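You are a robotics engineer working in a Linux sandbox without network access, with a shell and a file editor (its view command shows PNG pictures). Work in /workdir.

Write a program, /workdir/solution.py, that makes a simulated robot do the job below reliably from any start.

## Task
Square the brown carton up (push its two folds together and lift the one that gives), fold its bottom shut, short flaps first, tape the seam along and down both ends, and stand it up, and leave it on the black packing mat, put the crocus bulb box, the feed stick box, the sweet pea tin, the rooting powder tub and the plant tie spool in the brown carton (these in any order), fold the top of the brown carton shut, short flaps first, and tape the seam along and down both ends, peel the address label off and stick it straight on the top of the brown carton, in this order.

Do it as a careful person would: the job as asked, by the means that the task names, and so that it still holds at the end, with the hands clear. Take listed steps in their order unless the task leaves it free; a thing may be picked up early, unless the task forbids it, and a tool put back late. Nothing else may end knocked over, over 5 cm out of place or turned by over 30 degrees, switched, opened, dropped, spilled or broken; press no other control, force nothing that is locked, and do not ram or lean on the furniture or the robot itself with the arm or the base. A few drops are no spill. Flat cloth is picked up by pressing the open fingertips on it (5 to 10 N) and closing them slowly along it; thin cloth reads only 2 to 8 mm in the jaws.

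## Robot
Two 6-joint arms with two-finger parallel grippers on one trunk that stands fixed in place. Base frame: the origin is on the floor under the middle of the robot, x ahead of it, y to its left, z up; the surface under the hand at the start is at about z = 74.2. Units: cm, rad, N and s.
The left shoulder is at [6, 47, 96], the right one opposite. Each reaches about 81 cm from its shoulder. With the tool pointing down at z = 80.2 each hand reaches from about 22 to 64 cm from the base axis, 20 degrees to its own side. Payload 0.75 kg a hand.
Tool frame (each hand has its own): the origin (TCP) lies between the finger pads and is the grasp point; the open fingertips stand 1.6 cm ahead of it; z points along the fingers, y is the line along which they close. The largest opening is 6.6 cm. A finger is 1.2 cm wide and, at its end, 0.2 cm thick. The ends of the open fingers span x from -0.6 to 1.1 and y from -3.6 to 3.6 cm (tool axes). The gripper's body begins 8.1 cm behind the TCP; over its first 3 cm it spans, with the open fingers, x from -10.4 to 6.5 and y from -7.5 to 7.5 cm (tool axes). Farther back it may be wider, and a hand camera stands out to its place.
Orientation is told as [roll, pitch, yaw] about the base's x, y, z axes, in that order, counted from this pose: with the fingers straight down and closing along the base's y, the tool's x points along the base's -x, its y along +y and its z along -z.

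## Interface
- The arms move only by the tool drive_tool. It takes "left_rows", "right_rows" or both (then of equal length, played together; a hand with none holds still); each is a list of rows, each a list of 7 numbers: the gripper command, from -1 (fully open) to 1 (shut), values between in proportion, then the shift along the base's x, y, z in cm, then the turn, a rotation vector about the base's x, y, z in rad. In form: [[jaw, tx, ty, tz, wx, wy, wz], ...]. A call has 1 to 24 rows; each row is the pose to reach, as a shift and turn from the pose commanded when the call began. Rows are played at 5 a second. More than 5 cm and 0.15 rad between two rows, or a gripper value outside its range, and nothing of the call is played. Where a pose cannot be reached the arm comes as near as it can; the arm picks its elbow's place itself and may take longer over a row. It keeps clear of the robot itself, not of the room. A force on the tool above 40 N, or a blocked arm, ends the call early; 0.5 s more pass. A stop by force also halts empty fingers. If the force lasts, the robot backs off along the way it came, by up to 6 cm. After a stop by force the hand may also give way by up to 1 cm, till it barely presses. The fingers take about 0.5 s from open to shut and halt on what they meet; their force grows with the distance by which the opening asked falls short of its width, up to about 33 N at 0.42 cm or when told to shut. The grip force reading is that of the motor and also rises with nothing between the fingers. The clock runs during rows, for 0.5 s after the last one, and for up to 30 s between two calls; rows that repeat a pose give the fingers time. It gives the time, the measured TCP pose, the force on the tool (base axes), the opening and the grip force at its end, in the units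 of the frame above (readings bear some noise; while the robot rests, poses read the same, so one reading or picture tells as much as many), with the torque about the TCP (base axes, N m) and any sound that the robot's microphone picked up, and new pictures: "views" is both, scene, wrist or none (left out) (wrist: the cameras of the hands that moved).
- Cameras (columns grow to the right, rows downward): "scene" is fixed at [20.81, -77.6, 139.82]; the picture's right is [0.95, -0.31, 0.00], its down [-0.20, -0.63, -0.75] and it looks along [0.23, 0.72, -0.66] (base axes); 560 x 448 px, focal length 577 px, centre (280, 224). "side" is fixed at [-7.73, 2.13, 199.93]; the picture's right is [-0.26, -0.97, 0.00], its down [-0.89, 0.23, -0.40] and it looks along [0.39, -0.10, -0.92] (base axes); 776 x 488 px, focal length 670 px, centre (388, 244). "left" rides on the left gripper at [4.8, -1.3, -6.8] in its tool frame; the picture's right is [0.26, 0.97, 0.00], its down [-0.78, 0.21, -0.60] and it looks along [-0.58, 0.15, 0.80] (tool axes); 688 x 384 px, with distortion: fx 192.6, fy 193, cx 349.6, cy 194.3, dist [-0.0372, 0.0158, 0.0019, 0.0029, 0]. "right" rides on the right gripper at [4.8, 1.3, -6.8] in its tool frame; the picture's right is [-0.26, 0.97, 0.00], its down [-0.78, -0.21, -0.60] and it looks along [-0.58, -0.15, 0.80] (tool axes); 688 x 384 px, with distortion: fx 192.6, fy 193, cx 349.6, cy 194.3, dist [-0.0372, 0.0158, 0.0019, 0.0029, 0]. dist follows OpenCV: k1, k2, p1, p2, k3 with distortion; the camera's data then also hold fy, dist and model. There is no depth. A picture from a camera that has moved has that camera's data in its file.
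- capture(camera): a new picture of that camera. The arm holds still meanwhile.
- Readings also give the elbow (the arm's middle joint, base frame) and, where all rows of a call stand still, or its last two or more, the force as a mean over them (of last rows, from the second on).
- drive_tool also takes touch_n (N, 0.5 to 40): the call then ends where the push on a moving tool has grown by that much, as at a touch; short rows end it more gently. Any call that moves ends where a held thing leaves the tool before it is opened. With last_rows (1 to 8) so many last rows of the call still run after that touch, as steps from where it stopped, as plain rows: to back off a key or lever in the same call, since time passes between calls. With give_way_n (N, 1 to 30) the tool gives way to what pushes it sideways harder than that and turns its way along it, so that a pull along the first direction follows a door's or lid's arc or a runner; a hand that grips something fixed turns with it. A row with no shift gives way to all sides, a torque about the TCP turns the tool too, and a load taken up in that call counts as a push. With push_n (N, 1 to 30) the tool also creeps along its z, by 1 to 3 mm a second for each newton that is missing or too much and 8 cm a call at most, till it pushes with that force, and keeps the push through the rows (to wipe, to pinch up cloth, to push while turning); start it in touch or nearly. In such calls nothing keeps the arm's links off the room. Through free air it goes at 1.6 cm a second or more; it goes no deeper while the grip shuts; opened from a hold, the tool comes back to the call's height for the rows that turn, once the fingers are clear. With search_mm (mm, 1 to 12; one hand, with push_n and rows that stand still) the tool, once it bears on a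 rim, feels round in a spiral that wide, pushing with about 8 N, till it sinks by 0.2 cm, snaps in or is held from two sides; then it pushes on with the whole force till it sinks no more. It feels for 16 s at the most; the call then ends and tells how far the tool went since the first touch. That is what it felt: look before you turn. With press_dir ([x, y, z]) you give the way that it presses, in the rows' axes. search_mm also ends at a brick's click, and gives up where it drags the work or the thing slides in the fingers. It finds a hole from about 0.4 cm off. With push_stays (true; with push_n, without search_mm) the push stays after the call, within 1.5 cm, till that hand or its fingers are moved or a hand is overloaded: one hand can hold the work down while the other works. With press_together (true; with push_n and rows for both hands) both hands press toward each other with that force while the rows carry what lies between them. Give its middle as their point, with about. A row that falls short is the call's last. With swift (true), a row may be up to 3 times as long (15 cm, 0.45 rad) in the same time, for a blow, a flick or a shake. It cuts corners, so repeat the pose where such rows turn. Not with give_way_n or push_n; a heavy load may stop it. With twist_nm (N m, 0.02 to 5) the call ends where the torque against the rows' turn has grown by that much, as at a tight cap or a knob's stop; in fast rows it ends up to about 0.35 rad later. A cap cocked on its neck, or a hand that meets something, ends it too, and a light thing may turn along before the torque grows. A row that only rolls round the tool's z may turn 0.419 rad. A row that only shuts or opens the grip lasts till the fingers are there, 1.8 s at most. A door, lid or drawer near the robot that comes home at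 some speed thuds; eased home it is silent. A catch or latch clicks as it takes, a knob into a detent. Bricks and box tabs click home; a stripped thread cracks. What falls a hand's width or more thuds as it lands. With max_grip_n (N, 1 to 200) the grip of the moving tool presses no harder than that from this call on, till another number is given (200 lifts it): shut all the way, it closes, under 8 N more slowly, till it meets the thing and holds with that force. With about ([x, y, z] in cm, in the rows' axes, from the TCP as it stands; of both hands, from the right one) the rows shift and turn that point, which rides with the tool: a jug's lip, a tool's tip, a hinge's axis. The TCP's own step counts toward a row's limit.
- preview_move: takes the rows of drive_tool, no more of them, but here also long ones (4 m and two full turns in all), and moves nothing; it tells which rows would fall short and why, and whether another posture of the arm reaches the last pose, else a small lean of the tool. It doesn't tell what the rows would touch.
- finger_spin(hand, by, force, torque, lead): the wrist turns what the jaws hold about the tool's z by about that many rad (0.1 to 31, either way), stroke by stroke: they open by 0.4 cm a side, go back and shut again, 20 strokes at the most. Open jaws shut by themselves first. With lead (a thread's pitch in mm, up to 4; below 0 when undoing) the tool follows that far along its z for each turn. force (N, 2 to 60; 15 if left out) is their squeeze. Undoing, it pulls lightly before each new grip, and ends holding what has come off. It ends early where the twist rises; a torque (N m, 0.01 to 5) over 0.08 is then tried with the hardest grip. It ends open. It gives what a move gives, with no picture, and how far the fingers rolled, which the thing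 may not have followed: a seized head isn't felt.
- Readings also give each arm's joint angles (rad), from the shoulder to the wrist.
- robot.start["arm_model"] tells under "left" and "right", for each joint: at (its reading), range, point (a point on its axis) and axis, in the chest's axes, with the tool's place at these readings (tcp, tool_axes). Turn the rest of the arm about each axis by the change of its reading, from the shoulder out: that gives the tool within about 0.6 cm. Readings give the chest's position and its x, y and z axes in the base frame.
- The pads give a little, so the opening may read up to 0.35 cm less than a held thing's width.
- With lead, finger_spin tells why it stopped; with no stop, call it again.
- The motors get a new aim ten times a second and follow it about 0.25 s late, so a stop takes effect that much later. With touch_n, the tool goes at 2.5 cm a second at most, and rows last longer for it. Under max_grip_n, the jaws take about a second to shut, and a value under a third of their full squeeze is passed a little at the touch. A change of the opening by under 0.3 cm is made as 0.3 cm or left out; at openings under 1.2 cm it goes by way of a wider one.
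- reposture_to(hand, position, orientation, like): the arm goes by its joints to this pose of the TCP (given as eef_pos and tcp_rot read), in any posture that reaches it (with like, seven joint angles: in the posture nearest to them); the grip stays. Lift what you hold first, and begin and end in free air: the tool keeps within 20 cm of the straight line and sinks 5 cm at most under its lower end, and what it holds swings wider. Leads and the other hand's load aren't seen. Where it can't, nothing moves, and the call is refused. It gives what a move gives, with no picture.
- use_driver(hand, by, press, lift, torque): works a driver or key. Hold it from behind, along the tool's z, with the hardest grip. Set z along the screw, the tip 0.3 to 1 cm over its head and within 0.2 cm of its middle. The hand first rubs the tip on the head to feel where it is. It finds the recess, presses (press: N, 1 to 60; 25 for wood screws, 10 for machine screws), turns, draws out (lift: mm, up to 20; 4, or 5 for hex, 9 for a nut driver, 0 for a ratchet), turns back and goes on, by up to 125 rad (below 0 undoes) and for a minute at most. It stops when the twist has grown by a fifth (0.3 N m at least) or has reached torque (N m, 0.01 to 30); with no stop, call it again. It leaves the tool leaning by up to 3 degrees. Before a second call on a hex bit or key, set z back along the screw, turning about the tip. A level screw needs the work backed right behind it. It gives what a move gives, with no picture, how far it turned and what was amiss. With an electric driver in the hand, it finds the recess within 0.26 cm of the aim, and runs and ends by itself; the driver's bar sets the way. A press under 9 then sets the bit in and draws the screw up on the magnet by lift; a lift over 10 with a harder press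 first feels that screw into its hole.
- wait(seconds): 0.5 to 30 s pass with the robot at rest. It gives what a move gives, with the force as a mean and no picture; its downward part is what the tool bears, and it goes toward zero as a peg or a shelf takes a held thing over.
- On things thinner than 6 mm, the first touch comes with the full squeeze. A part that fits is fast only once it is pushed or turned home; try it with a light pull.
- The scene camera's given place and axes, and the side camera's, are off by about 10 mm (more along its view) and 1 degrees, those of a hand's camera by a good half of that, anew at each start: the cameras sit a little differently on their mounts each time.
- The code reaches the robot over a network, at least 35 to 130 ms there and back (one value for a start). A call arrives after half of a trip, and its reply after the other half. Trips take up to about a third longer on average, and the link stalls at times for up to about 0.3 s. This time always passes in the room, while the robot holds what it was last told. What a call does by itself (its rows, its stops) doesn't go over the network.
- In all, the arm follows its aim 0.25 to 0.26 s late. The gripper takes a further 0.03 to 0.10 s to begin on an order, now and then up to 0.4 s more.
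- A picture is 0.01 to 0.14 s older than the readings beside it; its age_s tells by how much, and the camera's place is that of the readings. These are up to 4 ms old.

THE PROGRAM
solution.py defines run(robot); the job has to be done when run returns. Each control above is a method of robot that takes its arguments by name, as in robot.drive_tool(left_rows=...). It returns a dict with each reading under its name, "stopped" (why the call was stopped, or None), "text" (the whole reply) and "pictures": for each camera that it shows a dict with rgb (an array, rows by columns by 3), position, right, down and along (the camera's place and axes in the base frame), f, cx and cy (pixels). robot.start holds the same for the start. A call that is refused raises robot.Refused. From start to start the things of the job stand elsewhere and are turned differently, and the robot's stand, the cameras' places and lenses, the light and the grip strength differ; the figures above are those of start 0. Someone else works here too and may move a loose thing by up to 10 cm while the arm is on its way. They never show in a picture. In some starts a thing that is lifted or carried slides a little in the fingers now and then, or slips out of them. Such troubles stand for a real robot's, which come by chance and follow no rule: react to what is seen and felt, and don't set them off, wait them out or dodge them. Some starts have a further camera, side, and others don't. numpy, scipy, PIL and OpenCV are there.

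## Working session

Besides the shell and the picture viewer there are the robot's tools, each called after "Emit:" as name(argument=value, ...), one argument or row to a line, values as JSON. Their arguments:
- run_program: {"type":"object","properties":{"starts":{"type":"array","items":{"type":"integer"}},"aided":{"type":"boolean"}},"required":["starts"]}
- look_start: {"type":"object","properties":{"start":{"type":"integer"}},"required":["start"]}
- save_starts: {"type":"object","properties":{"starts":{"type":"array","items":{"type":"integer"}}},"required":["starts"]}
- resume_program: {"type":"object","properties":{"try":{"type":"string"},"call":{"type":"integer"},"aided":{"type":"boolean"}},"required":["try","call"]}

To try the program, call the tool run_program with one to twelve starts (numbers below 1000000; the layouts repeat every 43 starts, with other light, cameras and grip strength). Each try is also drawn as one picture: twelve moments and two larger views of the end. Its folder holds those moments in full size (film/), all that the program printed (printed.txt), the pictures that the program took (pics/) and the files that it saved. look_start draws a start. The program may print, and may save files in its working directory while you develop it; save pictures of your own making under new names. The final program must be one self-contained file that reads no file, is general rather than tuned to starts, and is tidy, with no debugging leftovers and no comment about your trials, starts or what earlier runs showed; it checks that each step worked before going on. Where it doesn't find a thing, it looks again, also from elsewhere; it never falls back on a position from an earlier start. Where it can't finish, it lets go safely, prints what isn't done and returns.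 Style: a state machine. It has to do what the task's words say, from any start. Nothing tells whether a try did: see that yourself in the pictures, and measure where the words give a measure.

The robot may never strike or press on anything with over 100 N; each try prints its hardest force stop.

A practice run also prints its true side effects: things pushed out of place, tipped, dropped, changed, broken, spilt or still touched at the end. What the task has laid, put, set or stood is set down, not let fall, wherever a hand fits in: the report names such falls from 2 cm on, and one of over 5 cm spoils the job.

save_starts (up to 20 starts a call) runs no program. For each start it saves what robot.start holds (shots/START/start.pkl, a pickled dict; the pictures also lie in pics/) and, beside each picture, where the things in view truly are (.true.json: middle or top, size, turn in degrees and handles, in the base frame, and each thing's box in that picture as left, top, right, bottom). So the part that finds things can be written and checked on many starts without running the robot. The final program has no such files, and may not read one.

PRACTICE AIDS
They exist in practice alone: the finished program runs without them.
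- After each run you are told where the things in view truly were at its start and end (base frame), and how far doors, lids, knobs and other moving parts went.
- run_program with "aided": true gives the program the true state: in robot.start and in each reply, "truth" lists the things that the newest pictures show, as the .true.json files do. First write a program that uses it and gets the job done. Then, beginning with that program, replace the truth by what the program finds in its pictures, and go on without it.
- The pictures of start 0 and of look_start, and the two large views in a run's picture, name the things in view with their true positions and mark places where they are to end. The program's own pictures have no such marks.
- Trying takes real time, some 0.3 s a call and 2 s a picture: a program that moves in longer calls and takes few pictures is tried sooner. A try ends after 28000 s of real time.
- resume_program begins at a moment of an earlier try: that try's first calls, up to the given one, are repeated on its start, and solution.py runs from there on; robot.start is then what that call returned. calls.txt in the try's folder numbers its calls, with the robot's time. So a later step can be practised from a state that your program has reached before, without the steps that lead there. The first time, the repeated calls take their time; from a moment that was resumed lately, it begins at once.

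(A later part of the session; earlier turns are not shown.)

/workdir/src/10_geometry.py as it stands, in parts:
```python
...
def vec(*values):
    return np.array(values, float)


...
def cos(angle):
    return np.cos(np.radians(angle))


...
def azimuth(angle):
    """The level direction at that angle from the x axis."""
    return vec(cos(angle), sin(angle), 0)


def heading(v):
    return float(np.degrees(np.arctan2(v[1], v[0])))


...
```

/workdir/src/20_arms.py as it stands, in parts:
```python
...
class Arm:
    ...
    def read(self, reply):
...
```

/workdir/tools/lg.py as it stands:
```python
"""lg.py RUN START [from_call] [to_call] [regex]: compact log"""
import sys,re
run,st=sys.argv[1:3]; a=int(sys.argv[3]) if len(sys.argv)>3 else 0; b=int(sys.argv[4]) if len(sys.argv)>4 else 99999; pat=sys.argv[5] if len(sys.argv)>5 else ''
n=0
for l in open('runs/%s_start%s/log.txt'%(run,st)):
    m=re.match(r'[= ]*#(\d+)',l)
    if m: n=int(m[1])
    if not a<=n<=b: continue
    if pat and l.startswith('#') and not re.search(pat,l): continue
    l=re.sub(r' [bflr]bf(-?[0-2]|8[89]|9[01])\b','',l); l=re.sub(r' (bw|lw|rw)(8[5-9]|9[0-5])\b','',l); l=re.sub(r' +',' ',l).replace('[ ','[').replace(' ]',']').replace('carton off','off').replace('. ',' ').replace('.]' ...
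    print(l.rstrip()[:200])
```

```bash
cd /workdir && head -3 runs/177_start64/calls.txt; sed -n '1,200p' runs/177_start64/calls.txt | tail -5; python3 tools/pic.py 177 64 scene 26 0 88 13 420 3 643 647 655 657 665 695
```

```text
1 0.9 s reposture_to
2 1.7 s reposture_to
3 3.4 s drive_tool
196 300.0 s drive_tool
197 301.2 s drive_tool
198 305.2 s drive_tool
199 309.6 s drive_tool
200 311.9 s drive_tool
[643, 647, 655, 657, 665, 695]
```

View /workdir/tmp/a.png

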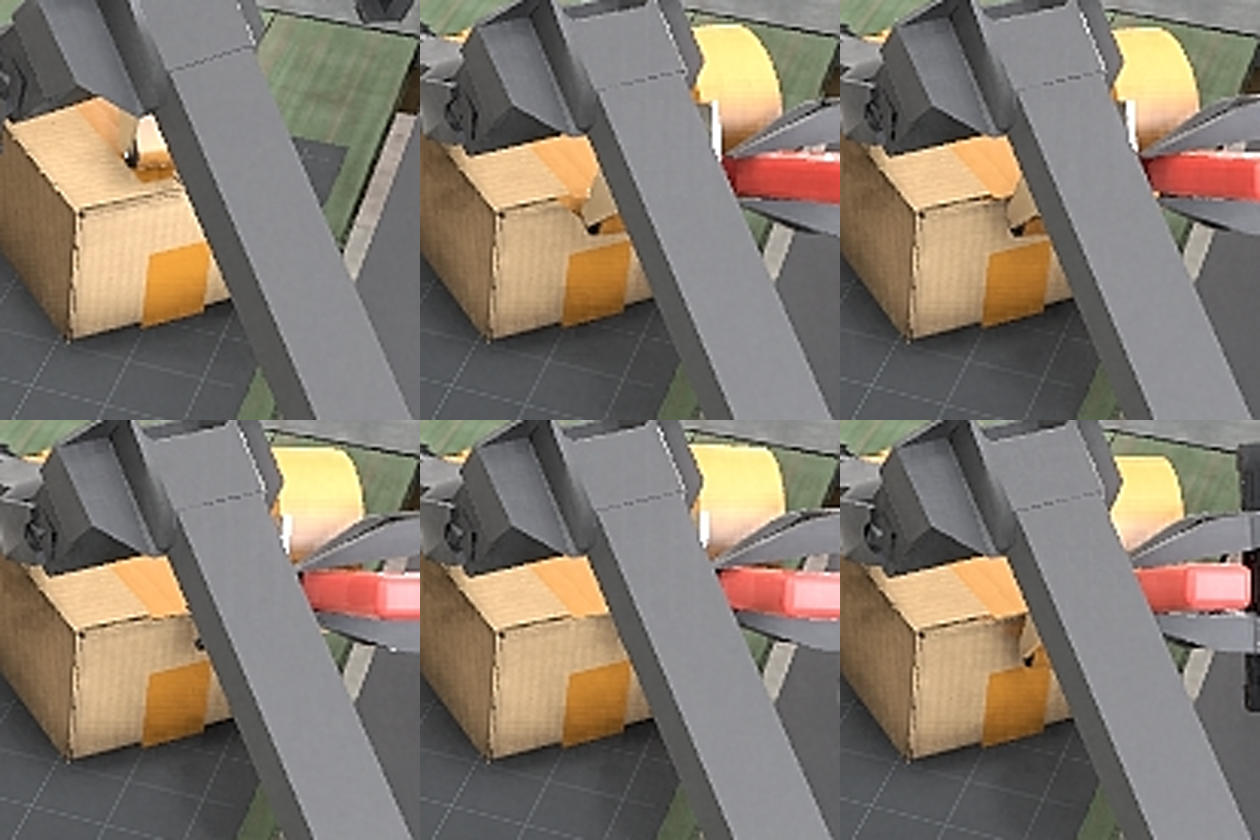

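```bash
cd /workdir && ls runs/177_start64/pics | grep right.png; ls runs/176_start57/pics | grep right.png; python3 -c "
import cv2,numpy as np
a=cv2.imread('runs/177_start64/pics/664_right.png');b=cv2.imread('runs/177_start64/pics/668_right.png')
cv2.imwrite('tmp/a.png',np.vstack([a,b]))"; cat src/40_cameras.py | sed -n 1,110p; cat src/50_vision.py
```

```text
649_right.png
655_right.png
664_right.png
668_right.png
202_right.png
208_right.png
216_right.png
220_right.png
# ---------------------------------------------------------------------------- cameras

TABLE_Z, MAT_Z = 74.0, 74.2
STAND = Solid((0, 0, 76), (41, 120, 12))
FINGER_HULL = np.array([[x, y, z] for xs, ys, z in (((-.75, .75), (-.1, .4), 1.75), ((-4.5, 2.9), (-.1, 4), -8.1))
                        for x in xs for y in ys])


class View:
    """A picture without distortion, the camera that took it, and the part that the robot hides."""

    def __init__(self, name, picture, arms):
        self.name = name
        self.matrix = np.array([[picture['f'], 0, picture['cx'] - 0.5],
                                [0, picture.get('fy', picture['f']), picture['cy'] - 0.5], [0, 0, 1]])
        distortion = np.array(picture.get('dist', np.zeros(5)), float)
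        self.rgb = cv2.undistort(np.ascontiguousarray(picture['rgb']), self.matrix, distortion)
        self.size = self.rgb.shape[:2]
        self.inside = cv2.undistort(np.full(self.size, 255, np.uint8), self.matrix, distortion) == 255
        self.arms = {arm.side: (arm.true, arm.q, arm.width) for arm in arms}
        self.place = self.axes = self.open = self.gains = self.colours = None

    def homogeneous(self, points):
        return (points - self.place) @ (self.axes @ self.matrix.T)

    def pixels(self, points):
        h = self.homogeneous(points)
        return h[..., :2] / np.maximum(h[..., 2:], 1e-3)

    def own_rays(self, pixels):
        rays = np.concatenate([pixels, np.ones(pixels.shape[:-1] + (1,))], -1) @ np.linalg.inv(self.matrix).T
        return rays / np.linalg.norm(rays, axis=-1, keepdims=True)

    def on_level(self, pixels, z):
        """Where the pixels' rays meet the height z; far away if they don't."""
        rays = self.own_rays(pixels) @ self.axes.T
        return self.place + rays * ((z - self.place[2]) / np.minimum(rays[..., 2:], -1e-3))

    def sample(self, image, points):
        """The image's values at those of the points that are in open view, and which these are."""
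        u, v = self.pixels(points).round().astype(int).T
        seen = (u >= 0) & (v >= 0) & (u < self.size[1]) & (v < self.size[0]) & (self.homogeneous(points)[:, 2] > 1)
        seen[seen] = self.open[v[seen], u[seen]]
        return image[v[seen], u[seen]], seen

    def cover(self, mask, corners):
        """Set the mask where the convex hull of the corners shows."""
        shares = np.linspace(0, 1, 12)[:, None, None, None]
        points = (corners[:, None] * shares + corners * (1 - shares)).reshape(-1, 3)
        points = points[self.homogeneous(points)[:, 2] > 0.4]
        if len(points):
            cv2.fillConvexPoly(mask, cv2.convexHull(self.pixels(points).round().astype(np.int32)), 1)

    def mask_robot(self):
        hidden = np.zeros(self.size, np.uint8)
        self.cover(hidden, STAND.corners())
        for side, (linkage, q, width) in self.arms.items():
            p, tool, _, (shoulder, _, elbow, wrist, _, _) = linkage.chain(q)
            for way in (1, -1):
                self.cover(hidden, p + ((FINGER_HULL + Y * width / 2) * [1, way, 1]) @ tool.T)
            if side != self.name:
                for x, y, z in (((-4, 4), 7.8, (-8, -12)), ((-10.8, 7), 3.8, (-7.5, -14)), ((3, 7), 3.8, (-6, -9))):
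                    self.cover(hidden, p + np.array([[a, b, c] for a in x for b in (-y, y) for c in z]) @ tool.T)
                cube = np.vstack([np.eye(3), -np.eye(3), CUBE * 1.15])
                for a, b, radius in ((p - 15 * tool[:, 2], wrist, 4.6), (wrist, elbow, 5.2), (elbow, shoulder, 7)):
                    self.cover(hidden, np.vstack([a + radius * cube, b + radius * cube]))
        self.open = self.inside & (cv2.dilate(hidden, np.ones((5, 5))) == 0)


class Eyes:
    """Takes pictures and knows where the cameras truly are."""

    def __init__(self, robot):
        self.robot = robot
        self.mounts = {}                # a hand's camera in tool axes, a fixed one in the base frame
        for name, picture in robot.link.start['pictures'].items():
            place = vec(*picture['position'])
            axes = frame(picture['along'], vec(*picture['right']))
            for arm in robot.arms:
                if arm.side == name:
                    place, axes = (place - arm.p) @ arm.tool, arm.tool.T @ axes
            self.mounts[name] = (place, axes)
        self.gains = {}                 # against each camera's colour cast

    def look(self, *names):
        views = [View(name, self.robot.call('capture', camera=name)['pictures'][name], self.robot.arms)
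                 for name in names]
        return self.prepare(views)

    def prepare(self, views):
        for view in views:
            self.put(view)
            view.mask_robot()
            view.gains = self.gains.get(view.name)
        return views

    def put(self, view):
        """Place the view's camera. Returns how it shifts and turns with its mount, joints and shoulder."""
        view.place, view.axes = place, axes = self.mounts[view.name]
        if view.name not in SIGN:
            return np.eye(6)
        linkage, q, _ = view.arms[view.name]
        p, tool = linkage.forward(q)
        view.place, view.axes = p + tool @ place, tool @ axes
        by_shoulder = np.eye(6)
        by_shoulder[:3, 3:] = np.cross(np.eye(3), view.place - linkage.shoulder).T
        return np.hstack([np.kron(np.eye(2), tool), linkage.jacobian(q, place), by_shoulder])

    def calibrate(self, views):
        """Adjust the arms' geometry and the camera mounts till the views agree on their common features.
# ---------------------------------------------------------------------------- vision

COLOURS = {
    'table': [(123, 137, 110), (150, 166, 135), (100, 112, 92), (72, 84, 66), (168, 174, 148)],
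    'twine': [(78, 117, 69), (50, 76, 40), (94, 145, 85), (130, 195, 115)],
    'dark': [(90, 94, 98), (60, 60, 62), (28, 28, 28), (138, 144, 152), (115, 114, 114), (70, 76, 90)],
    'pale': [(238, 242, 240), (212, 226, 238), (192, 190, 180), (160, 158, 150), (222, 220, 208)],
    'card': [(239, 209, 162), (207, 179, 139), (243, 236, 190), (220, 208, 171), (175, 142, 105),
             (140, 112, 80), (105, 83, 60), (205, 165, 118), (72, 56, 40), (255, 254, 210), (255, 254, 230)],
    'tape': [(205, 146, 65), (229, 168, 88), (164, 112, 50), (238, 187, 108), (120, 80, 34)],
    'yellow': [(130, 115, 48), (179, 159, 62), (235, 222, 105), (235, 234, 152), (210, 195, 85)],
    'red': [(200, 78, 71), (235, 95, 84), (220, 114, 110), (229, 143, 142), (150, 60, 52), (255, 160, 155),
            (255, 190, 185), (255, 212, 208)],
    'purple': [(143, 116, 185), (162, 126, 214), (99, 78, 133), (74, 56, 100), (197, 176, 226)],
    'blue': [(93, 134, 206), (59, 88, 141), (141, 174, 224), (50, 75, 118)],
}
LEVELS = 48


def colour_table():
    """For each of LEVELS^3 colours, how likely it is each of the named ones."""
    def lab(rgb):
        return cv2.cvtColor(np.float32(rgb)[None] / 255, cv2.COLOR_RGB2Lab)[0] * np.float32([0.5, 1, 1])
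    steps = (np.arange(LEVELS) + 0.5) * 256 / LEVELS
    grid = lab(np.stack(np.meshgrid(steps, steps, steps, indexing='ij'), -1).reshape(-1, 3))
    distances = np.array([np.linalg.norm(grid[:, None] - lab(samples), axis=2).min(1) for samples in COLOURS.values()])
    odds = np.exp((distances.min(0) - distances) / 1.5)
    return dict(zip(COLOURS, odds / odds.sum(0)))


LIKELY = colour_table()


def colour_cast(views):
    """Gains that give the table, the greenest large thing in one camera's views, its usual hue."""
    grid = np.stack(np.meshgrid(np.arange(28, 60.0), np.arange(-50, 45.0), [TABLE_Z]), -1).reshape(-1, 3)
    colours = np.vstack([view.sample(cv2.blur(view.rgb, (5, 5)), grid)[0] for view in views]) + 1.0
    colours = colours[(colours[:, 1] > 70) & (colours[:, 1] < 190)]
    if len(colours) < 50:
        return np.ones(3)
    green = np.log(colours) @ [-0.5, 1, -0.5]
    gains = COLOURS['table'][0] / np.median(colours[green > np.quantile(green, 0.6)], 0)
    return gains / gains[1]


def evidence(view, palette):
    """For each pixel how well it fits the palette {colour: -1 to 1}; colours not named count -1."""
    if view.colours is None:
        rgb = cv2.GaussianBlur(view.rgb, (0, 0), 0.7)
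        levels = np.minimum(rgb * np.where(np.maximum(rgb, rgb[..., 1:2]) < 250, view.gains, 1) * (LEVELS / 256), LEVELS - 1)
        view.colours = levels.astype(int) @ [LEVELS ** 2, LEVELS, 1]
    return sum(LIKELY[name] * palette.get(name, -1) for name in COLOURS)[view.colours]


class Silhouettes:
    """Sums one view's evidence over outlines, for many candidate poses at a time, in square cm."""

    def __init__(self, view, palette, ignore=()):
        self.view = view
        rays = view.own_rays(np.stack(np.meshgrid(*map(np.arange, view.size[::-1])), -1))
        world = rays @ view.axes.T
        before_wall = world[..., 0] * (view.place[2] - TABLE_Z) < -world[..., 2] * (BACK_WALL - view.place[0])
        hidden = np.zeros(view.size, np.uint8)
        for corners in ignore:
            view.cover(hidden, corners)
        weight = rays[..., 2] ** 3 / view.matrix[0, 0] ** 2 * (view.open & before_wall & (hidden == 0))
        self.sums = [np.pad(np.cumsum(image, 1), ((0, 0), (1, 1))) for image in (weight * evidence(view, palette), weight)]

    def __call__(self, faces, rows_wanted, layers=1):
        """faces: candidates x faces x 4 corners x 3. Gives the evidence and, if asked, the area in view."""
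        height, width = self.view.size
        corners = self.view.homogeneous(faces)
        top, bottom = 0, height
        if corners[..., 2].min() > 0.5:
            v = corners[..., 1] / corners[..., 2]
            top, bottom = int(np.clip(v.min(), 0, height)), int(np.clip(v.max() + 1, 0, height))
        stride = max(1, (bottom - top) // rows_wanted)
        rows = np.arange(top + stride // 2, bottom, stride)
        lines = np.cross(corners, np.roll(corners, -1, 2))
        lines *= np.sign((lines[:, :, :1] * corners[:, :, 2:3]).sum(-1, keepdims=True))
        a, b, c = np.moveaxis(lines, (3, 2), (0, 1))[:, :, :, None]
        a = np.where(np.abs(a) < 1e-6, 1e-6, a)
        cuts = np.float32(-b / a) * np.float32(rows)[:, None] + np.float32(0.5 - c / a)
        starts = np.where(a > 0, cuts, 0).max(0).clip(0, width)
        ends = np.sort(np.where(a < 0, cuts, width).min(0).clip(starts, width))
        starts = np.sort(starts)
        starts[..., 1:] = np.maximum(starts[..., 1:], ends[..., :-1])
        limits = np.stack([ends, starts])
        index = limits.astype(int)
        share, index = limits - index, index + rows[:, None] * (width + 2)
        scale = stride * ((faces.mean((1, 2)) - self.view.place) ** 2).sum(1)
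        totals = [(sums.take(index) * (1 - share) + sums.take(index + 1) * share).sum((2, 3)) for sums in self.sums[:layers]]
        return np.array([(total[0] - total[1]) * scale for total in totals])


BACK_WALL = 82.0


def fit(views, palettes, shapes, guess, spread, ignore=(), rounds=16):
    """Fit a model's outlines to the views by the cross-entropy method.

    shapes(candidates) gives the faces of each part of the model; palettes has the parts' colours.
    Returns the best candidate, by how much each part then stands out (0 to 1), and its area in view.
    """
    parts = [[Silhouettes(view, palette, ignore) for view in views] for palette in palettes]
    guess, spread, rng = vec(*guess), vec(*spread), np.random.default_rng(0)
    count = 16 + 8 * len(guess)
    weights = np.log(count // 4 + 0.5) - np.log(np.arange(count // 4) + 1)
    weights /= weights.sum()
    mean, scatter = np.zeros(len(guess)), np.eye(len(guess))
    for turn in range(rounds):
        noise = rng.normal(size=(count * (3 if turn == 0 else 1) // 2, len(guess))) @ np.linalg.cholesky(scatter).T
        tries = mean + np.vstack([noise, -noise])
        scores = sum(judge(faces, 30 + 8 * turn)[0] for judges, faces in zip(parts, shapes(guess + tries * spread))
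                     for judge in judges) - 0.15 * (tries ** 2).sum(1)
        steps = tries[np.argsort(-scores)[:len(weights)]] - mean
        mean, scatter = mean + weights @ steps, 0.3 * scatter + 0.7 * (steps.T * weights) @ steps
    best = guess + mean * spread
    contrasts, areas = [], []
    for judges, faces in zip(parts, shapes(best[None])):
        grown = np.concatenate([faces + 1.2 * azimuth(angle) for angle in range(0, 360, 60)], 1)
        inner, outer = (sum(judge(outline, 200, 2)[:, 0] for judge in judges) for outline in (faces, grown))
        contrasts.append((inner[0] / (inner[1] + 1) - (outer[0] - inner[0]) / (outer[1] - inner[1] + 1)) / 2)
        areas.append(inner[1])
    return best, np.array(contrasts), np.array(areas)


def likely_places(views, palettes, heights, size, box, taken, count):
    """The free places in box (x0, x1, y0, y1) round which, seen from above, most of the colours show."""
    xs, ys = np.arange(box[0], box[1], 0.5), np.arange(box[2], box[3], 0.5)
    score = 0
    for palette, z in zip(palettes, heights):
        grid = np.stack(np.meshgrid(xs, ys, [z], indexing='ij'), -1).reshape(-1, 3)
        total, seen = np.zeros(len(grid)), np.full(len(grid), 0.5)
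        for view in views:
            values, visible = view.sample(evidence(view, {max(palette, key=palette.get): 1}), grid)
            total[visible] += values + 1
            seen[visible] += 1
        for solid in taken:
            total[solid.distance(grid * [1, 1, 0] + (TABLE_Z + 0.6) * Z) < 0.5] = 0
        score = score + np.log(cv2.GaussianBlur((total / seen).reshape(len(xs), -1), (0, 0), size / 1.5) + 0.02)
    places = []
    for _ in range(count):
        i, j = np.unravel_index(score.argmax(), score.shape)
        places.append(vec(xs[i], ys[j]))
        score[np.hypot(xs[:, None] - xs[i], ys - ys[j]) < size] = -np.inf
    return places


def block(x, y, z):
    """The six faces of a box with the given ranges."""
    ring = ((0, 0), (0, 1), (1, 1), (1, 0))
    return np.array([[(x[k], y[i], z[j]) for i, j in ring] for k in (0, 1)]
                    + [[(x[i], y[k], z[j]) for i, j in ring] for k in (0, 1)]
                    + [[(x[i], y[j], z[k]) for i, j in ring] for k in (0, 1)], float)


def drum(radius, z, sides=8):
    """Faces that cover an upright cylinder with the range z."""
    rim = np.array([azimuth(360 * k / sides) for k in range(sides)]) * radius * (1 + 1.6 / sides ** 2)
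    half = sides // 2
    return np.array([rim[[k, k + 1, -k - 2, -k - 1]] + height * Z for k in range(half - 1) for height in z]
                    + [rim[[k, k + half, k + half, k]] + np.outer(np.repeat(z, 2), Z) for k in range(half)])


def posed(faces, poses):
    """Faces (one set, or one for each pose) turned and shifted by poses (x, y, yaw, ...)."""
    x, y, yaw = (poses[:, k, None, None] for k in range(3))
    u, v, w = np.moveaxis(faces, -1, 0)
    return np.stack([x + cos(yaw) * u - sin(yaw) * v, y + sin(yaw) * u + cos(yaw) * v, w + 0 * x], -1)
```

View /workdir/tmp/a.png

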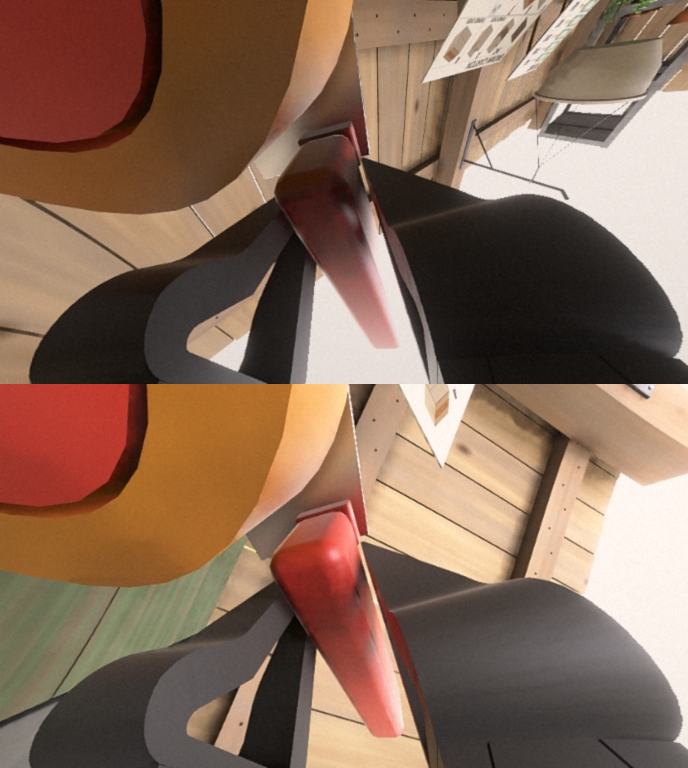

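```bash
cd /workdir && python3 tools/lg.py 144 43 28 45 | cut -c1-150; python3 tools/lg.py 144 53 298 312 | cut -c1-150;  python3 tools/lg.py 172 63 388 402 | cut -c1-150; python3 tools/lg.py 172 64 378 394 | cut -c1-150; sed -n '604,640p' runs/172_start64/calls.txt | tr '\n' ';'; cat runs/172_start64/printed.txt | head -30; ls runs/172_start64/ runs/172_start64/film
```

```text
#30 see crocus bulb box [30.7 15.6 -65.4] q2.4 moved 0.0 ([30.7, 15.2, 76.0], -66.0, 0)
#34 astride (0, 0, 0) l [0.1 0 0.1] w6.59 rel[-0.1 -0.4 -0.1] z76.0 yaw-66 tilt0
#36 lifted l [0 0 -0.2] w5.32 rel[-0.1 -0.3 -0] z80.8 yaw-66 tilt0
 #37 STOP stopped in row 8 (left hand): the held thing left the tool
make_room: an arm was stopped (stopped in row 8 (left hand): the held thing left the tool)
#300 see crocus bulb box [29.6 31.7 -32.7] q2.3 moved 0.2 ([29.9, 31.7, 76.0], -33.0, 0)
#304 astride (0, 0, 0) l [-0.2 0 0.1] w6.60 rel[0.5 0 -0.1] z76.0 yaw-33 tilt0 sn[-34.4 25.9]
 #306 STOP stopped in row 3 (left hand): the held thing left the tool
pack: an arm was stopped (stopped in row 3 (left hand): the held thing left the tool)
#389 see sweet pea tin [52.7 11 -16.8] q1.8 moved 0.2 ([53.0, 11.1, 75.1], -16.0, 0)
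#394 astride (0, 0, 0) l [0.2 -0.1 0.1] w6.52 rel[0.1 0.2 0.2] z75.1 yaw-16 tilt0 sn[-6.4 23.9]
#396 lifted l [-0.3 0 -0.5] w5.02 rel[0.2 0.1 -0.4] z78.9 yaw-17 tilt1 sn[-6.7 23.6]
 #397 STOP stopped in row 1 (left hand): the held thing left the tool
pack: an arm was stopped (stopped in row 1 (left hand): the held thing left the tool)
#379 left r [0.1 -0.3 -0.5] w6.60 rel[-0.1 0.4 -19.2] z76.5 yaw133 tilt3 sn[-0.1 3.5]
== #379 t638 r606 pack
#382 see crocus bulb box [33.1 27.2 -88.7] q2.4 moved 0.1 ([33.4, 27.2, 76.0], -89.0, 0)
#386 astride (0, 0, 0) l [0.1 0 0.2] w6.60 rel[0.2 0 -0.2] z76.0 yaw-89 tilt0 sn[-30.3 22.2]
 #388 STOP stopped in row 3 (left hand): the held thing left the tool
pack: an arm was stopped (stopped in row 3 (left hand): the held thing left the tool)
604 1016.5 s drive_tool;605 1017.3 s drive_tool;606 1018.1 s drive_tool;607 1019.3 s drive_tool;608 1024.7 s drive_tool;609 1027.1 s drive_tool;610 1028.1 s drive_tool;611 1031.0 s drive_tool;612 1031.8 s drive_tool;613 1032.6 s drive_tool;614 1034.0 s drive_tool;615 1034.8 s drive_tool;616 1035.6 s drive_tool;617 1036.4 s drive_tool;618 1037.2 s drive_tool;619 1038.0 s drive_tool;620 1038.8 s drive_tool;621 1039.6 s drive_tool;622 1040.4 s drive_tool;623 1041.2 s drive_tool;624 1042.0 s drive_tool;625 1042.8 s drive_tool;626 1043.7 s drive_tool;627 1044.4 s drive_tool;628 1045.2 s drive_tool;629 1046.0 s drive_tool;630 1048.3 s drive_tool;631 1049.8 s drive_tool;632 1050.6 s drive_tool;633 1052.9 s drive_tool;634 1055.7 s drive_tool;635 1056.5 s drive_tool;636 1058.7 s drive_tool;637 1059.5 s drive_tool;638 1060.3 s drive_tool;639 1061.2 s drive_tool;640 1066.0 s drive_tool;13:03:43 square_up: a finger slipped over a fold
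 square_up: a finger slipped over a fold
 pack: the feed stick box has moved
 pack: an arm was stopped (stopped in row 3 (left hand): the held thing left the tool; the commanded pose is now the measured one)
 seal: the roller finds no end wall
 seal: the tape gun is not to be seen
 seal: the tape gun is not to be seen
 seal: the tape gun is not to be seen
 seal: the tape gun is not to be seen
 seal: the tape gun is not to be seen
 Traceback Failed it did not work in 6 tries [('step', 2122)]
 end #866 t1471 real 1254
runs/172_start64/:
calls.txt
ends_bottom.png
film
film.png
fit033_carton.png
fit070_carton.png
fit113_carton.png
fit153_carton.png
fit169_carton.png
fit182_carton.png
fit195_carton.png
fit208_carton.png
fit212_tape.png
fit271_carton.png
fit284_carton.png
fit294_carton.png
fit308_carton.png
fit311_feed.png
fit328_carton.png
fit331_feed.png
fit343_feed.png
fit360_carton.png
fit363_feed.png
fit382_crocus.png
fit399_crocus.png
fit416_carton.png
fit419_crocus.png
fit437_sweet.png
fit456_carton.png
fit459_sweet.png
fit477_rooting.png
fit496_carton.png
fit499_rooting.png
fit518_plant.png
fit536_carton.png
fit539_plant.png
fit559_carton.png
fit572_carton.png
fit585_carton.png
fit598_carton.png
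fit602_tape.png
fit649_carton.png
fit656_carton.png
fit669_carton.png
fit673_tape.png
fit674_tape.png
fit676_tape.png
fit677_tape.png
fit679_tape.png
fit680_tape.png
fit682_tape.png
fit683_tape.png
fit699_carton.png
fit712_carton.png
fit716_tape.png
fit717_tape.png
fit719_tape.png
fit720_tape.png
fit722_tape.png
fit723_tape.png
fit725_tape.png
fit726_tape.png
fit742_carton.png
fit755_carton.png
fit759_tape.png
fit760_tape.png
fit762_tape.png
fit763_tape.png
fit765_tape.png
fit766_tape.png
fit768_tape.png
fit769_tape.png
fit785_carton.png
fit798_carton.png
fit802_tape.png
fit803_tape.png
fit805_tape.png
fit806_tape.png
fit808_tape.png
fit809_tape.png
fit811_tape.png
fit812_tape.png
fit828_carton.png
fit841_carton.png
fit845_tape.png
fit846_tape.png
fit848_tape.png
fit849_tape.png
fit851_tape.png
fit852_tape.png
fit854_tape.png
fit855_tape.png
log.txt
pics
printed.txt
solution.py
states.pkl
times.pkl

runs/172_start64/film:
00_0s.png
01_110s.png
02_361s.png
03_582s.png
04_951s.png
05_1137s.png
06_1213s.png
07_1274s.png
08_1349s.png
09_1374s.png
10_1445s.png
11_1471s.png
```

```bash
cd /workdir && for r in "144 43" "144 53" "172 63" "172 64" "172 49"; do echo "-- $r"; python3 tools/lg.py $r 0 9999 ' (lifted|set) ' | grep -E "lifted|set " | sed -E 's/ sn.*//; s/\[[^]]*\] w/w/' | cut -c1-70 | paste - - ; done
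```

```text
-- 144 43
#36 lifted l w5.32 rel[-0.1 -0.3 -0] z80.8 yaw-66 tilt0	#62 lifted l w4.31 rel[-0.1 -0.5 0.1] z79.4 yaw79 tilt1
#67 set l w4.31 rel[0.1 -0.5 0.2] z75.2 yaw154 tilt0	#80 lifted r w4.35 rel[-0.4 -0.6 -0] z80.1 yaw-24 tilt5
#83 set r w4.35 rel[-0.3 -0.5 -0.2] z77.3 yaw-24 tilt4	#94 lifted l w4.33 rel[-0.2 -0.5 -0.2] z81.5 yaw-23 tilt2
#99 set l w4.33 rel[0 -0.6 -0.2] z76.3 yaw-8 tilt2	#295 lifted l w4.33 rel[0.3 -0.6 0.3] z80.1 yaw156 tilt0
#299 set l w4.33 rel[-0.2 -0.6 0.3] z75.4 yaw50 tilt0	#315 lifted r w4.33 rel[-0.1 -0.4 0.5] z79.4 yaw49 tilt1
#321 set r w4.31 rel[-0.5 -0.6 0.6] z77.4 yaw-44 tilt17	#333 lifted l w5.30 rel[0.1 -0.5 0] z81.2 yaw-43 tilt0
#338 set l w5.30 rel[-0.1 -0.4 0] z76.1 yaw-115 tilt1	#354 lifted r w5.30 rel[-0.1 -0.5 0.1] z79.9 yaw-116 tilt1
#360 set r w5.30 rel[-0.5 -0.2 0.1] z77.9 yaw136 tilt12	#372 lifted l w4.88 rel[-0.1 -0.6 0.5] z79.8 yaw-177 tilt0
#378 set l w4.88 rel[-0.1 -0.3 0.3] z75.2 yaw50 tilt0	#395 lifted r w4.88 rel[-0.4 -0.9 0.1] z78.8 yaw49 tilt2
#401 set r w4.88 rel[-0.8 0 0.2] z79.0 yaw-44 tilt10	#412 lifted l w4.08 rel[0.2 -0.7 0.3] z80.9 yaw-179 tilt0
#416 set l w4.08 rel[-0.3 -0.7 0.2] z76.4 yaw96 tilt0	#433 lifted r w4.20 rel[-0.1 -0.6 -0.2] z79.6 yaw97 tilt1
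#439 set r w4.18 rel[-0.5 -0.2 -0.2] z81.5 yaw-13 tilt4	#452 lifted l w4.35 rel[0.1 -0.5 -0] z80.7 yaw-7 tilt1
#457 set l w4.35 rel[0 -0.4 -0] z76.3 yaw-19 tilt0	#473 lifted r w4.33 rel[0 -0.2 -0.2] z79.9 yaw-20 tilt1
#479 set r w4.33 rel[-0.2 -0.4 -0.2] z82.2 yaw-129 tilt6	
-- 144 53
#36 lifted l w5.33 rel[0.3 -0.1 0.1] z80.8 yaw-88 tilt1	#41 set l w5.33 rel[0.4 -0.1 0.1] z76.1 yaw-33 tilt0
#267 lifted l w4.32 rel[0.5 -0.1 0.4] z80.0 yaw172 tilt1	#272 set l w4.32 rel[0.3 -0.2 0.5] z75.5 yaw65 tilt1
#289 lifted r w4.33 rel[0.2 -0.2 -0.3] z78.7 yaw65 tilt5	#294 set r w4.32 rel[0.3 0.2 -0.7] z76.7 yaw-42 tilt16
#320 lifted l w5.33 rel[0.3 0 -0] z81.1 yaw-35 tilt0	#324 set l w5.31 rel[0.3 -0.1 -0.2] z76.1 yaw-130 tilt1
#341 lifted r w5.31 rel[0 -0.4 -0.2] z79.2 yaw-131 tilt2	#344 set r w5.33 rel[-0.3 0.2 -0.6] z77.5 yaw136 tilt12
#357 lifted l w4.90 rel[0.2 -0.1 0.7] z80.1 yaw139 tilt1	#362 set l w4.90 rel[0.4 0 0.5] z75.5 yaw64 tilt1
#395 lifted r w4.89 rel[-0.1 -0.6 0.4] z78.9 yaw65 tilt1	#400 set r w4.89 rel[-0.3 0.3 0.4] z78.9 yaw-42 tilt10
#433 lifted l w4.09 rel[0.4 -0.1 0.3] z80.8 yaw-34 tilt1	#436 set l w4.09 rel[0.4 0 0.1] z76.0 yaw-88 tilt0
#452 lifted r w4.09 rel[0.2 -0.1 -0] z80.2 yaw-88 tilt0	#458 set r w4.09 rel[0.2 0 0.1] z81.7 yaw162 tilt5
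#469 lifted l w4.33 rel[0.4 -0.1 0.3] z81.3 yaw96 tilt0	#473 set l w4.33 rel[0.3 -0.1 0.1] z76.3 yaw11 tilt1
#490 lifted r w4.33 rel[0.3 0.1 0.4] z80.3 yaw11 tilt0	#495 set r w4.33 rel[0.3 -0.3 0.3] z82.2 yaw-98 tilt5
-- 172 63
#37 lifted l w5.32 rel[0.3 0.2 -0.2] z80.5 yaw80 tilt0	#40 set l w5.32 rel[0.3 0.1 -0.2] z76.0 yaw148 tilt0
#53 lifted r w4.32 rel[0.7 0.1 0.3] z80.0 yaw-64 tilt4	#58 set r w4.32 rel[0.6 0.1 0.3] z77.5 yaw-35 tilt3
#70 lifted l w4.33 rel[0.5 -0.1 -0.2] z81.4 yaw-34 tilt2	#74 set l w4.33 rel[0.5 0 -0.3] z76.0 yaw-3 tilt1
#290 lifted l w4.33 rel[0.4 0.1 0.3] z79.8 yaw-80 tilt1	#294 set l w4.33 rel[0.3 0 0.2] z75.2 yaw50 tilt1
#323 lifted l w4.33 rel[0.5 0.2 0.3] z80.0 yaw58 tilt1	#326 set l w4.33 rel[0.5 0.2 0.3] z75.2 yaw50 tilt0
#344 lifted r w4.32 rel[0.3 -0.3 -0] z78.4 yaw49 tilt2	#347 set r w4.32 rel[0.4 0.3 -0.6] z76.7 yaw-48 tilt17
#359 lifted l w5.32 rel[0.3 0 0] z81.1 yaw147 tilt1	#362 set l w5.32 rel[0.3 0 -0.4] z76.0 yaw50 tilt0
#378 lifted r w5.32 rel[0.5 -0.1 0.5] z81.0 yaw49 tilt1	#383 set r w5.32 rel[0.6 0 0.4] z78.1 yaw-48 tilt12
#396 lifted l w5.02 rel[0.2 0.1 -0.4] z78.9 yaw-17 tilt1	#425 lifted l w4.89 rel[0.4 0 0.5] z79.5 yaw-46 tilt0
#431 set l w4.89 rel[0.5 0.1 -0] z75.1 yaw-130 tilt1	#449 lifted r w4.89 rel[0 -0.7 -0] z78.4 yaw-129 tilt3
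#455 set r w4.89 rel[0 0.5 -0] z78.8 yaw133 tilt10	#468 lifted l w4.11 rel[0.5 0.1 0.1] z80.6 yaw171 tilt1
#474 set l w4.11 rel[0.4 -0.1 0] z76.4 yaw116 tilt1	#492 lifted r w4.21 rel[0.4 -0.1 0] z79.6 yaw115 tilt2
#498 set r w4.21 rel[0.4 -0.1 -0.1] z81.2 yaw2 tilt4	#510 lifted l w4.33 rel[0.4 0 -0.2] z80.6 yaw-2 tilt1
#513 set l w4.33 rel[0.4 -0.1 -0.3] z76.0 yaw-28 tilt0	#531 lifted r w4.32 rel[0.6 0.1 0] z79.8 yaw-27 tilt1
#537 set r w4.32 rel[0.5 -0.1 0] z82.7 yaw-141 tilt6	
-- 172 64
#317 lifted l w4.32 rel[0.3 -0.2 0.5] z79.9 yaw-70 tilt0	#320 set l w4.32 rel[0.2 -0.1 0.5] z75.4 yaw-116 tilt0
#349 lifted l w4.33 rel[0.3 0.1 0.5] z79.9 yaw-114 tilt2	#352 set l w4.33 rel[0.3 0.2 0.5] z75.5 yaw-115 tilt1
#370 lifted r w4.33 rel[0.2 -0.4 0.4] z79.1 yaw-116 tilt1	#376 set r w4.33 rel[-0.2 0.2 0.4] z77.2 yaw132 tilt16
#405 lifted l w5.31 rel[0.3 -0.2 -0.1] z80.8 yaw-89 tilt0	#408 set l w5.31 rel[0.2 0 -0.1] z76.2 yaw-131 tilt0
#426 lifted r w5.33 rel[0.3 -0.1 0.4] z80.0 yaw-130 tilt1	#431 set r w5.33 rel[0.2 0.1 0.3] z78.3 yaw133 tilt12
#443 lifted l w4.89 rel[0.2 -0.1 0.3] z79.4 yaw-37 tilt0	#448 set l w4.89 rel[0.3 0 0.2] z75.4 yaw-115 tilt0
#466 lifted r w4.90 rel[0.1 -0.7 0.1] z78.7 yaw-114 tilt2	#471 set r w4.89 rel[-0.2 0.5 -0.4] z78.9 yaw133 tilt10
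#483 lifted l w4.11 rel[0.4 -0.2 0.1] z80.7 yaw-85 tilt0	#488 set l w4.11 rel[0.3 -0.1 0] z76.3 yaw-170 tilt1
#506 lifted r w4.09 rel[0.3 -0.1 0.2] z79.9 yaw-170 tilt1	#512 set r w4.09 rel[0.1 0 0.1] z81.6 yaw77 tilt5
#523 lifted l w4.33 rel[0.2 -0.3 0.3] z80.4 yaw28 tilt0	#528 set l w4.32 rel[0.2 -0.2 0.2] z76.4 yaw-31 tilt2
#546 lifted r w4.33 rel[0.4 0 0.4] z80.0 yaw-31 tilt1	#551 set r w4.33 rel[0.1 -0.1 0.3] z82.8 yaw-144 tilt6
-- 172 49
#37 lifted l w5.35 rel[0.2 -0.1 -0] z80.8 yaw120 tilt0	#40 set l w5.35 rel[0.1 -0.1 -0] z76.0 yaw135 tilt0
#53 lifted l w4.37 rel[0.3 -0.2 0.4] z80.7 yaw81 tilt3	#57 set l w4.37 rel[0.3 -0.1 0.3] z76.4 yaw136 tilt4
#268 lifted l w4.34 rel[0 0.3 0.4] z79.8 yaw-87 tilt1	#271 set l w4.34 rel[0.3 0.2 0.4] z75.4 yaw-130 tilt0
#289 lifted r w4.34 rel[0.2 0.1 0.8] z79.5 yaw-129 tilt1	#295 set r w4.34 rel[0.1 -0.2 0.7] z77.4 yaw133 tilt16
#307 lifted l w5.35 rel[0.2 -0.2 0.1] z81.0 yaw136 tilt0	#310 set l w5.35 rel[0 -0.2 0.1] z76.3 yaw66 tilt0
#327 lifted r w5.35 rel[0.1 -0.2 -0.2] z79.7 yaw66 tilt1	#333 set r w5.35 rel[-0.2 0.1 -0.9] z77.5 yaw-49 tilt12
#347 lifted l w5.12 rel[0.1 0.2 0.5] z79.6 yaw77 tilt1	#351 set l w5.12 rel[0.3 0.1 0.5] z75.5 yaw50 tilt10
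#369 lifted r w4.90 rel[-0.1 -0.3 0.6] z79.5 yaw50 tilt1	#374 set r w4.90 rel[-0.2 0.3 0.5] z79.2 yaw-48 tilt10
#388 lifted l w4.06 rel[0.1 -0.1 0.1] z80.3 yaw-90 tilt1	#392 set l w4.06 rel[0.1 0 0.1] z76.3 yaw-145 tilt0
#410 lifted r w4.06 rel[0 -0.5 0.2] z80.2 yaw-145 tilt1	#416 set r w4.06 rel[-0.2 0.5 0.2] z81.5 yaw100 tilt5
#428 lifted l w4.34 rel[0.1 0 -0.1] z80.6 yaw136 tilt0	#432 set l w4.34 rel[0.1 -0.1 -0.1] z76.0 yaw86 tilt0
#450 lifted r w4.34 rel[0.2 -0.2 -0.1] z79.8 yaw86 tilt1	#454 set r w4.34 rel[0 0.2 -0.2] z81.7 yaw-30 tilt5
```

```bash
cd /workdir && cat > tmp/g.py <<'E'
import sys,glob,numpy as np
exec(open('src/10_geometry.py').read())
np.set_printoptions(suppress=True,precision=1,linewidth=200)
for r in sys.argv[1:]:
  for d in glob.glob('runs/%s_start*'%r):
    print(d)
    for l in open(d+'/gun.txt'):
        n,g,c,p,tool,pose,rim=eval(l); tool=np.array(tool); p=np.array(p)
        h=np.array(g['handles'][0]); cen=np.array(g['centre']); v=cen-h
        # gun z axis: tilt from vertical, perpendicular to v, x axis has heading yaw
        best=None
        for t in np.arange(-.5,.51,.25):
          zz=cos(g['tilt']+t)
          for a in np.arange(-25,25,.1):
            z=azimuth(heading(tool[:,2])+a)*np.sqrt(1-zz*zz)+zz*Z*SG if (SG:=1) else 0
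            err=abs(z@v-0.23)
            if best is None or err<best[0]: best=(err,z)
        z=best[1]; zt=z@tool
        e=azimuth(pose[2]); 
        hh=(h-p)@tool; cc=(cen-p)@tool
        print(n,'s%.0f'%((p+tool@vec(18.6,3.36,-.8)-vec(*pose[:2],0))@e),'tilt%.0f'%np.degrees(np.arcsin(tool[:,0]@e)),'yaw',g['yaw'],g['tilt'],'h',hh,'c',cc,'lean %.1f'%np.degrees((cc[2]-hh[2]-.23)/9.35),'rock %.1f'%(np.degrees(np.arctan2(cc[1]-hh[1],cc[0]-hh[0]))+10.2),'toolz z %.1f'%np.degrees(tool[2,2]))
E
python3 tmp/g.py 174 170 176 177 | head -75
```

```text
runs/174_start61
555 s13 tilt-30 yaw 129.0 91 h [-4.6 -0.3 -1.2] c [ 4.7 -2.  -0.9] lean 0.6 rock -0.3 toolz z -2.6
557 s13 tilt-30 yaw 128.0 91 h [-4.6 -0.1 -1.2] c [ 4.8 -2.  -0.8] lean 0.7 rock -1.3 toolz z -2.5
560 s3 tilt-4 yaw 133.0 90 h [-4.6 -0.2 -1.2] c [ 4.8 -1.9 -0.9] lean -0.1 rock 0.3 toolz z -0.8
564 s-9 tilt24 yaw -50.0 90 h [-4.5 -0.3 -1. ] c [ 4.8 -2.1 -0.8] lean -0.6 rock -0.5 toolz z 1.9
568 s-15 tilt60 yaw -49.0 90 h [-4.4 -0.3 -0.9] c [ 4.9 -2.1 -0.8] lean -0.7 rock -0.3 toolz z 4.8
576 s-13 tilt61 yaw -49.0 91 h [-4.5 -0.4 -1. ] c [ 4.9 -1.8 -0.9] lean -0.9 rock 1.6 toolz z 4.9
578 s-12 tilt61 yaw -49.0 91 h [-4.4 -0.5 -0.9] c [ 5.  -1.8 -0.8] lean -1.1 rock 2.7 toolz z 5.0
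runs/170_start48
194 s13 tilt-30 yaw 133.0 91 h [-4.7 -0.6 -0.9] c [ 4.6 -2.4 -0.7] lean -0.1 rock -0.3 toolz z -2.4
196 s13 tilt-30 yaw 133.0 91 h [-4.6 -0.5 -1. ] c [ 4.6 -2.4 -0.8] lean 0.0 rock -1.4 toolz z -2.4
199 s3 tilt-4 yaw 140.0 90 h [-4.5 -0.7 -0.9] c [ 4.9 -2.3 -0.8] lean -0.8 rock 0.4 toolz z -0.4
203 s-9 tilt24 yaw -46.0 90 h [-4.3 -0.6 -0.8] c [ 5.  -2.3 -0.7] lean -1.1 rock -0.3 toolz z 2.5
207 s-15 tilt61 yaw -46.0 89 h [-4.2 -0.5 -0.8] c [ 5.2 -2.1 -0.6] lean -0.5 rock 0.5 toolz z 4.9
215 s-13 tilt61 yaw -46.0 90 h [-4.2 -0.5 -0.8] c [ 5.2 -2.  -0.8] lean -1.4 rock 1.2 toolz z 4.9
217 s-12 tilt61 yaw -46.0 93 h [-4.2 -0.5 -0.9] c [ 5.3 -1.9 -1. ] lean -1.9 rock 1.7 toolz z 4.8
runs/176_start57
199 s12 tilt-51 yaw 136.0 91 h [-4.1  0.3 -0.7] c [ 5.2 -1.6 -0.3] lean 0.8 rock -1.7 toolz z -4.7
201 s12 tilt-51 yaw 136.0 91 h [-4.1  0.4 -0.7] c [ 5.2 -1.6 -0.3] lean 1.0 rock -1.5 toolz z -4.7
203 s12 tilt-51 yaw 136.0 91 h [-4.1  0.4 -0.6] c [ 5.2 -1.6 -0.3] lean 0.5 rock -1.9 toolz z -4.5
205 s12 tilt-51 yaw 136.0 91 h [-4.   0.4 -0.6] c [ 5.2 -1.6 -0.3] lean 0.9 rock -2.0 toolz z -4.4
207 s12 tilt-52 yaw 135.0 91 h [-4.   0.5 -0.8] c [ 5.3 -1.7 -0.2] lean 1.9 rock -2.8 toolz z -4.7
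209 s12 tilt-51 yaw 135.0 91 h [-4.   0.5 -0.7] c [ 5.2 -1.7 -0.2] lean 1.1 rock -3.1 toolz z -4.8
212 s9 tilt-10 yaw 117.0 93 h [-4.2  0.5 -1.1] c [ 5.1 -1.4 -0.3] lean 3.0 rock -1.2 toolz z -0.8
214 s9 tilt-9 yaw 133.0 90 h [-4.4  0.4 -0.8] c [ 5.  -1.2 -0.6] lean -0.2 rock 0.4 toolz z -0.7
216 s3 tilt-4 yaw 139.0 90 h [-4.5  0.4 -0.9] c [ 5.  -1.1 -0.9] lean -1.0 rock 1.2 toolz z -0.5
220 s-9 tilt24 yaw -46.0 90 h [-4.7  0.4 -1.1] c [ 4.6 -1.4 -1.1] lean -1.5 rock -0.8 toolz z 2.4
224 s-15 tilt67 yaw -45.0 91 h [-4.9  0.2 -1.2] c [ 4.4 -1.6 -1.3] lean -2.2 rock -0.4 toolz z 4.9
232 s-12 tilt68 yaw -45.0 91 h [-4.9  0.1 -1.2] c [ 4.4 -1.5 -1.3] lean -2.1 rock 0.6 toolz z 4.5
234 s-12 tilt68 yaw -45.0 91 h [-4.9  0.  -1.2] c [ 4.4 -1.5 -1.4] lean -2.4 rock 1.2 toolz z 4.5
236 s-12 tilt69 yaw -46.0 92 h [-4.9 -0.  -1.2] c [ 4.5 -1.4 -1.4] lean -2.7 rock 1.9 toolz z 4.5
238 s-12 tilt69 yaw -46.0 92 h [-5.   0.  -1.2] c [ 4.4 -1.4 -1.4] lean -2.6 rock 1.4 toolz z 4.5
240 s-12 tilt69 yaw -46.0 92 h [-4.9 -0.  -1.1] c [ 4.5 -1.4 -1.3] lean -2.7 rock 1.9 toolz z 4.7
242 s-12 tilt69 yaw -46.0 92 h [-4.9 -0.1 -1.2] c [ 4.5 -1.3 -1.4] lean -2.6 rock 2.8 toolz z 5.0
244 s-11 tilt70 yaw -48.0 94 h [-4.9 -0.3 -1.1] c [ 4.6 -1.  -1.6] lean -4.7 rock 5.8 toolz z 5.1
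246 s-12 tilt67 yaw -47.0 94 h [-4.9 -0.2 -1.1] c [ 4.6 -0.9 -1.7] lean -5.0 rock 6.3 toolz z 4.8
249 s-22 tilt24 yaw -44.0 91 h [-4.5 -0.  -1.4] c [ 5.  -0.8 -1.3] lean -0.7 rock 5.5 toolz z 1.4
runs/177_start64
626 s12 tilt-51 yaw 130.0 90 h [-4.4 -0.1 -1.3] c [ 4.9 -2.1 -0.8] lean 1.7 rock -2.2 toolz z -4.2
628 s12 tilt-51 yaw 130.0 89 h [-4.3 -0.1 -1.3] c [ 4.9 -2.2 -0.8] lean 1.8 rock -2.3 toolz z -4.6
630 s12 tilt-51 yaw 130.0 89 h [-4.3 -0.1 -1.3] c [ 4.9 -2.2 -0.8] lean 1.9 rock -2.3 toolz z -4.9
632 s12 tilt-51 yaw 130.0 90 h [-4.4 -0.1 -1.2] c [ 4.9 -2.2 -0.7] lean 1.7 rock -2.7 toolz z -4.9
635 s9 tilt-10 yaw 113.0 93 h [-4.2 -0.2 -1.3] c [ 5.  -2.1 -0.7] lean 1.8 rock -1.8 toolz z -0.8
637 s10 tilt-9 yaw 118.0 92 h [-4.2 -0.2 -1.2] c [ 5.1 -2.  -0.8] lean 1.1 rock -0.7 toolz z -0.5
639 s4 tilt-4 yaw 127.0 90 h [-4.3 -0.2 -1. ] c [ 5.1 -1.9 -0.9] lean -1.0 rock -0.2 toolz z -0.4
643 s-9 tilt24 yaw -51.0 90 h [-4.3 -0.2 -0.7] c [ 5.  -2.  -0.9] lean -2.8 rock -1.1 toolz z 2.2
647 s-15 tilt61 yaw -50.0 93 h [-4.3 -0.1 -0.6] c [ 5.1 -1.9 -0.9] lean -3.1 rock -1.0 toolz z 4.8
655 s-13 tilt62 yaw -52.0 93 h [-4.3 -0.2 -0.3] c [ 5.  -1.7 -1. ] lean -5.5 rock 0.6 toolz z 4.6
657 s-12 tilt62 yaw -61.0 94 h [-4.4 -0.1  0.2] c [ 4.9 -1.5 -1.7] lean -13.5 rock 1.5 toolz z 4.6
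659 s-12 tilt63 yaw -61.0 94 h [-4.4 -0.1  0.2] c [ 4.8 -1.5 -1.8] lean -13.4 rock 1.8 toolz z 4.5
661 s-12 tilt63 yaw -63.0 94 h [-4.4 -0.2  0.4] c [ 4.7 -1.4 -1.9] lean -15.1 rock 2.2 toolz z 4.6
663 s-12 tilt63 yaw -63.0 94 h [-4.4 -0.1  0.3] c [ 4.7 -1.4 -1.9] lean -15.1 rock 2.2 toolz z 4.6
665 s-12 tilt63 yaw -63.0 94 h [-4.5 -0.1  0.4] c [ 4.7 -1.5 -1.9] lean -15.7 rock 1.4 toolz z 4.6
667 s-13 tilt61 yaw -62.0 93 h [-4.5 -0.1  0.4] c [ 4.7 -1.4 -1.9] lean -15.3 rock 2.2 toolz z 4.5
669 s-12 tilt62 yaw -63.0 93 h [-4.4 -0.1  0.4] c [ 4.8 -1.5 -1.9] lean -15.8 rock 1.7 toolz z 4.3
671 s-12 tilt62 yaw -63.0 93 h [-4.4 -0.1  0.4] c [ 4.7 -1.4 -1.9] lean -15.4 rock 1.9 toolz z 4.2
673 s-12 tilt63 yaw -63.0 93 h [-4.5 -0.1  0.4] c [ 4.7 -1.4 -1.9] lean -15.0 rock 1.9 toolz z 4.2
675 s-12 tilt63 yaw -63.0 93 h [-4.4 -0.1  0.4] c [ 4.7 -1.4 -1.9] lean -15.9 rock 1.9 toolz z 4.3
677 s-12 tilt63 yaw -63.0 93 h [-4.4 -0.1  0.5] c [ 4.8 -1.4 -1.9] lean -15.9 rock 2.6 toolz z 4.3
679 s-11 tilt63 yaw -63.0 93 h [-4.4 -0.1  0.4] c [ 4.8 -1.4 -1.9] lean -15.5 rock 2.3 toolz z 4.2
681 s-13 tilt61 yaw -62.0 93 h [-4.5 -0.2  0.4] c [ 4.7 -1.4 -1.9] lean -15.3 rock 2.4 toolz z 4.3
683 s-12 tilt62 yaw -63.0 93 h [-4.4 -0.2  0.4] c [ 4.7 -1.4 -1.9] lean -15.5 rock 2.3 toolz z 4.7
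685 s-12 tilt62 yaw -63.0 94 h [-4.4 -0.1  0.4] c [ 4.8 -1.4 -1.9] lean -15.8 rock 2.6 toolz z 4.9
687 s-12 tilt62 yaw -63.0 94 h [-4.4 -0.1  0.4] c [ 4.7 -1.5 -1.9] lean -15.8 rock 2.0 toolz z 4.9
689 s-12 tilt62 yaw -63.0 94 h [-4.4 -0.1  0.4] c [ 4.7 -1.5 -1.9] lean -15.8 rock 2.0 toolz z 4.9
691 s-12 tilt62 yaw -63.0 94 h [-4.4 -0.2  0.4] c [ 4.7 -1.4 -1.9] lean -15.7 rock 2.1 toolz z 4.8
693 s-11 tilt63 yaw -63.0 93 h [-4.4 -0.3  0.4] c [ 4.8 -1.4 -1.9] lean -15.6 rock 3.1 toolz z 4.8
695 s-12 tilt61 yaw -62.0 93 h [-4.4 -0.2  0.3] c [ 4.7 -1.4 -1.9] lean -15.2 rock 2.4 toolz z 4.9
```

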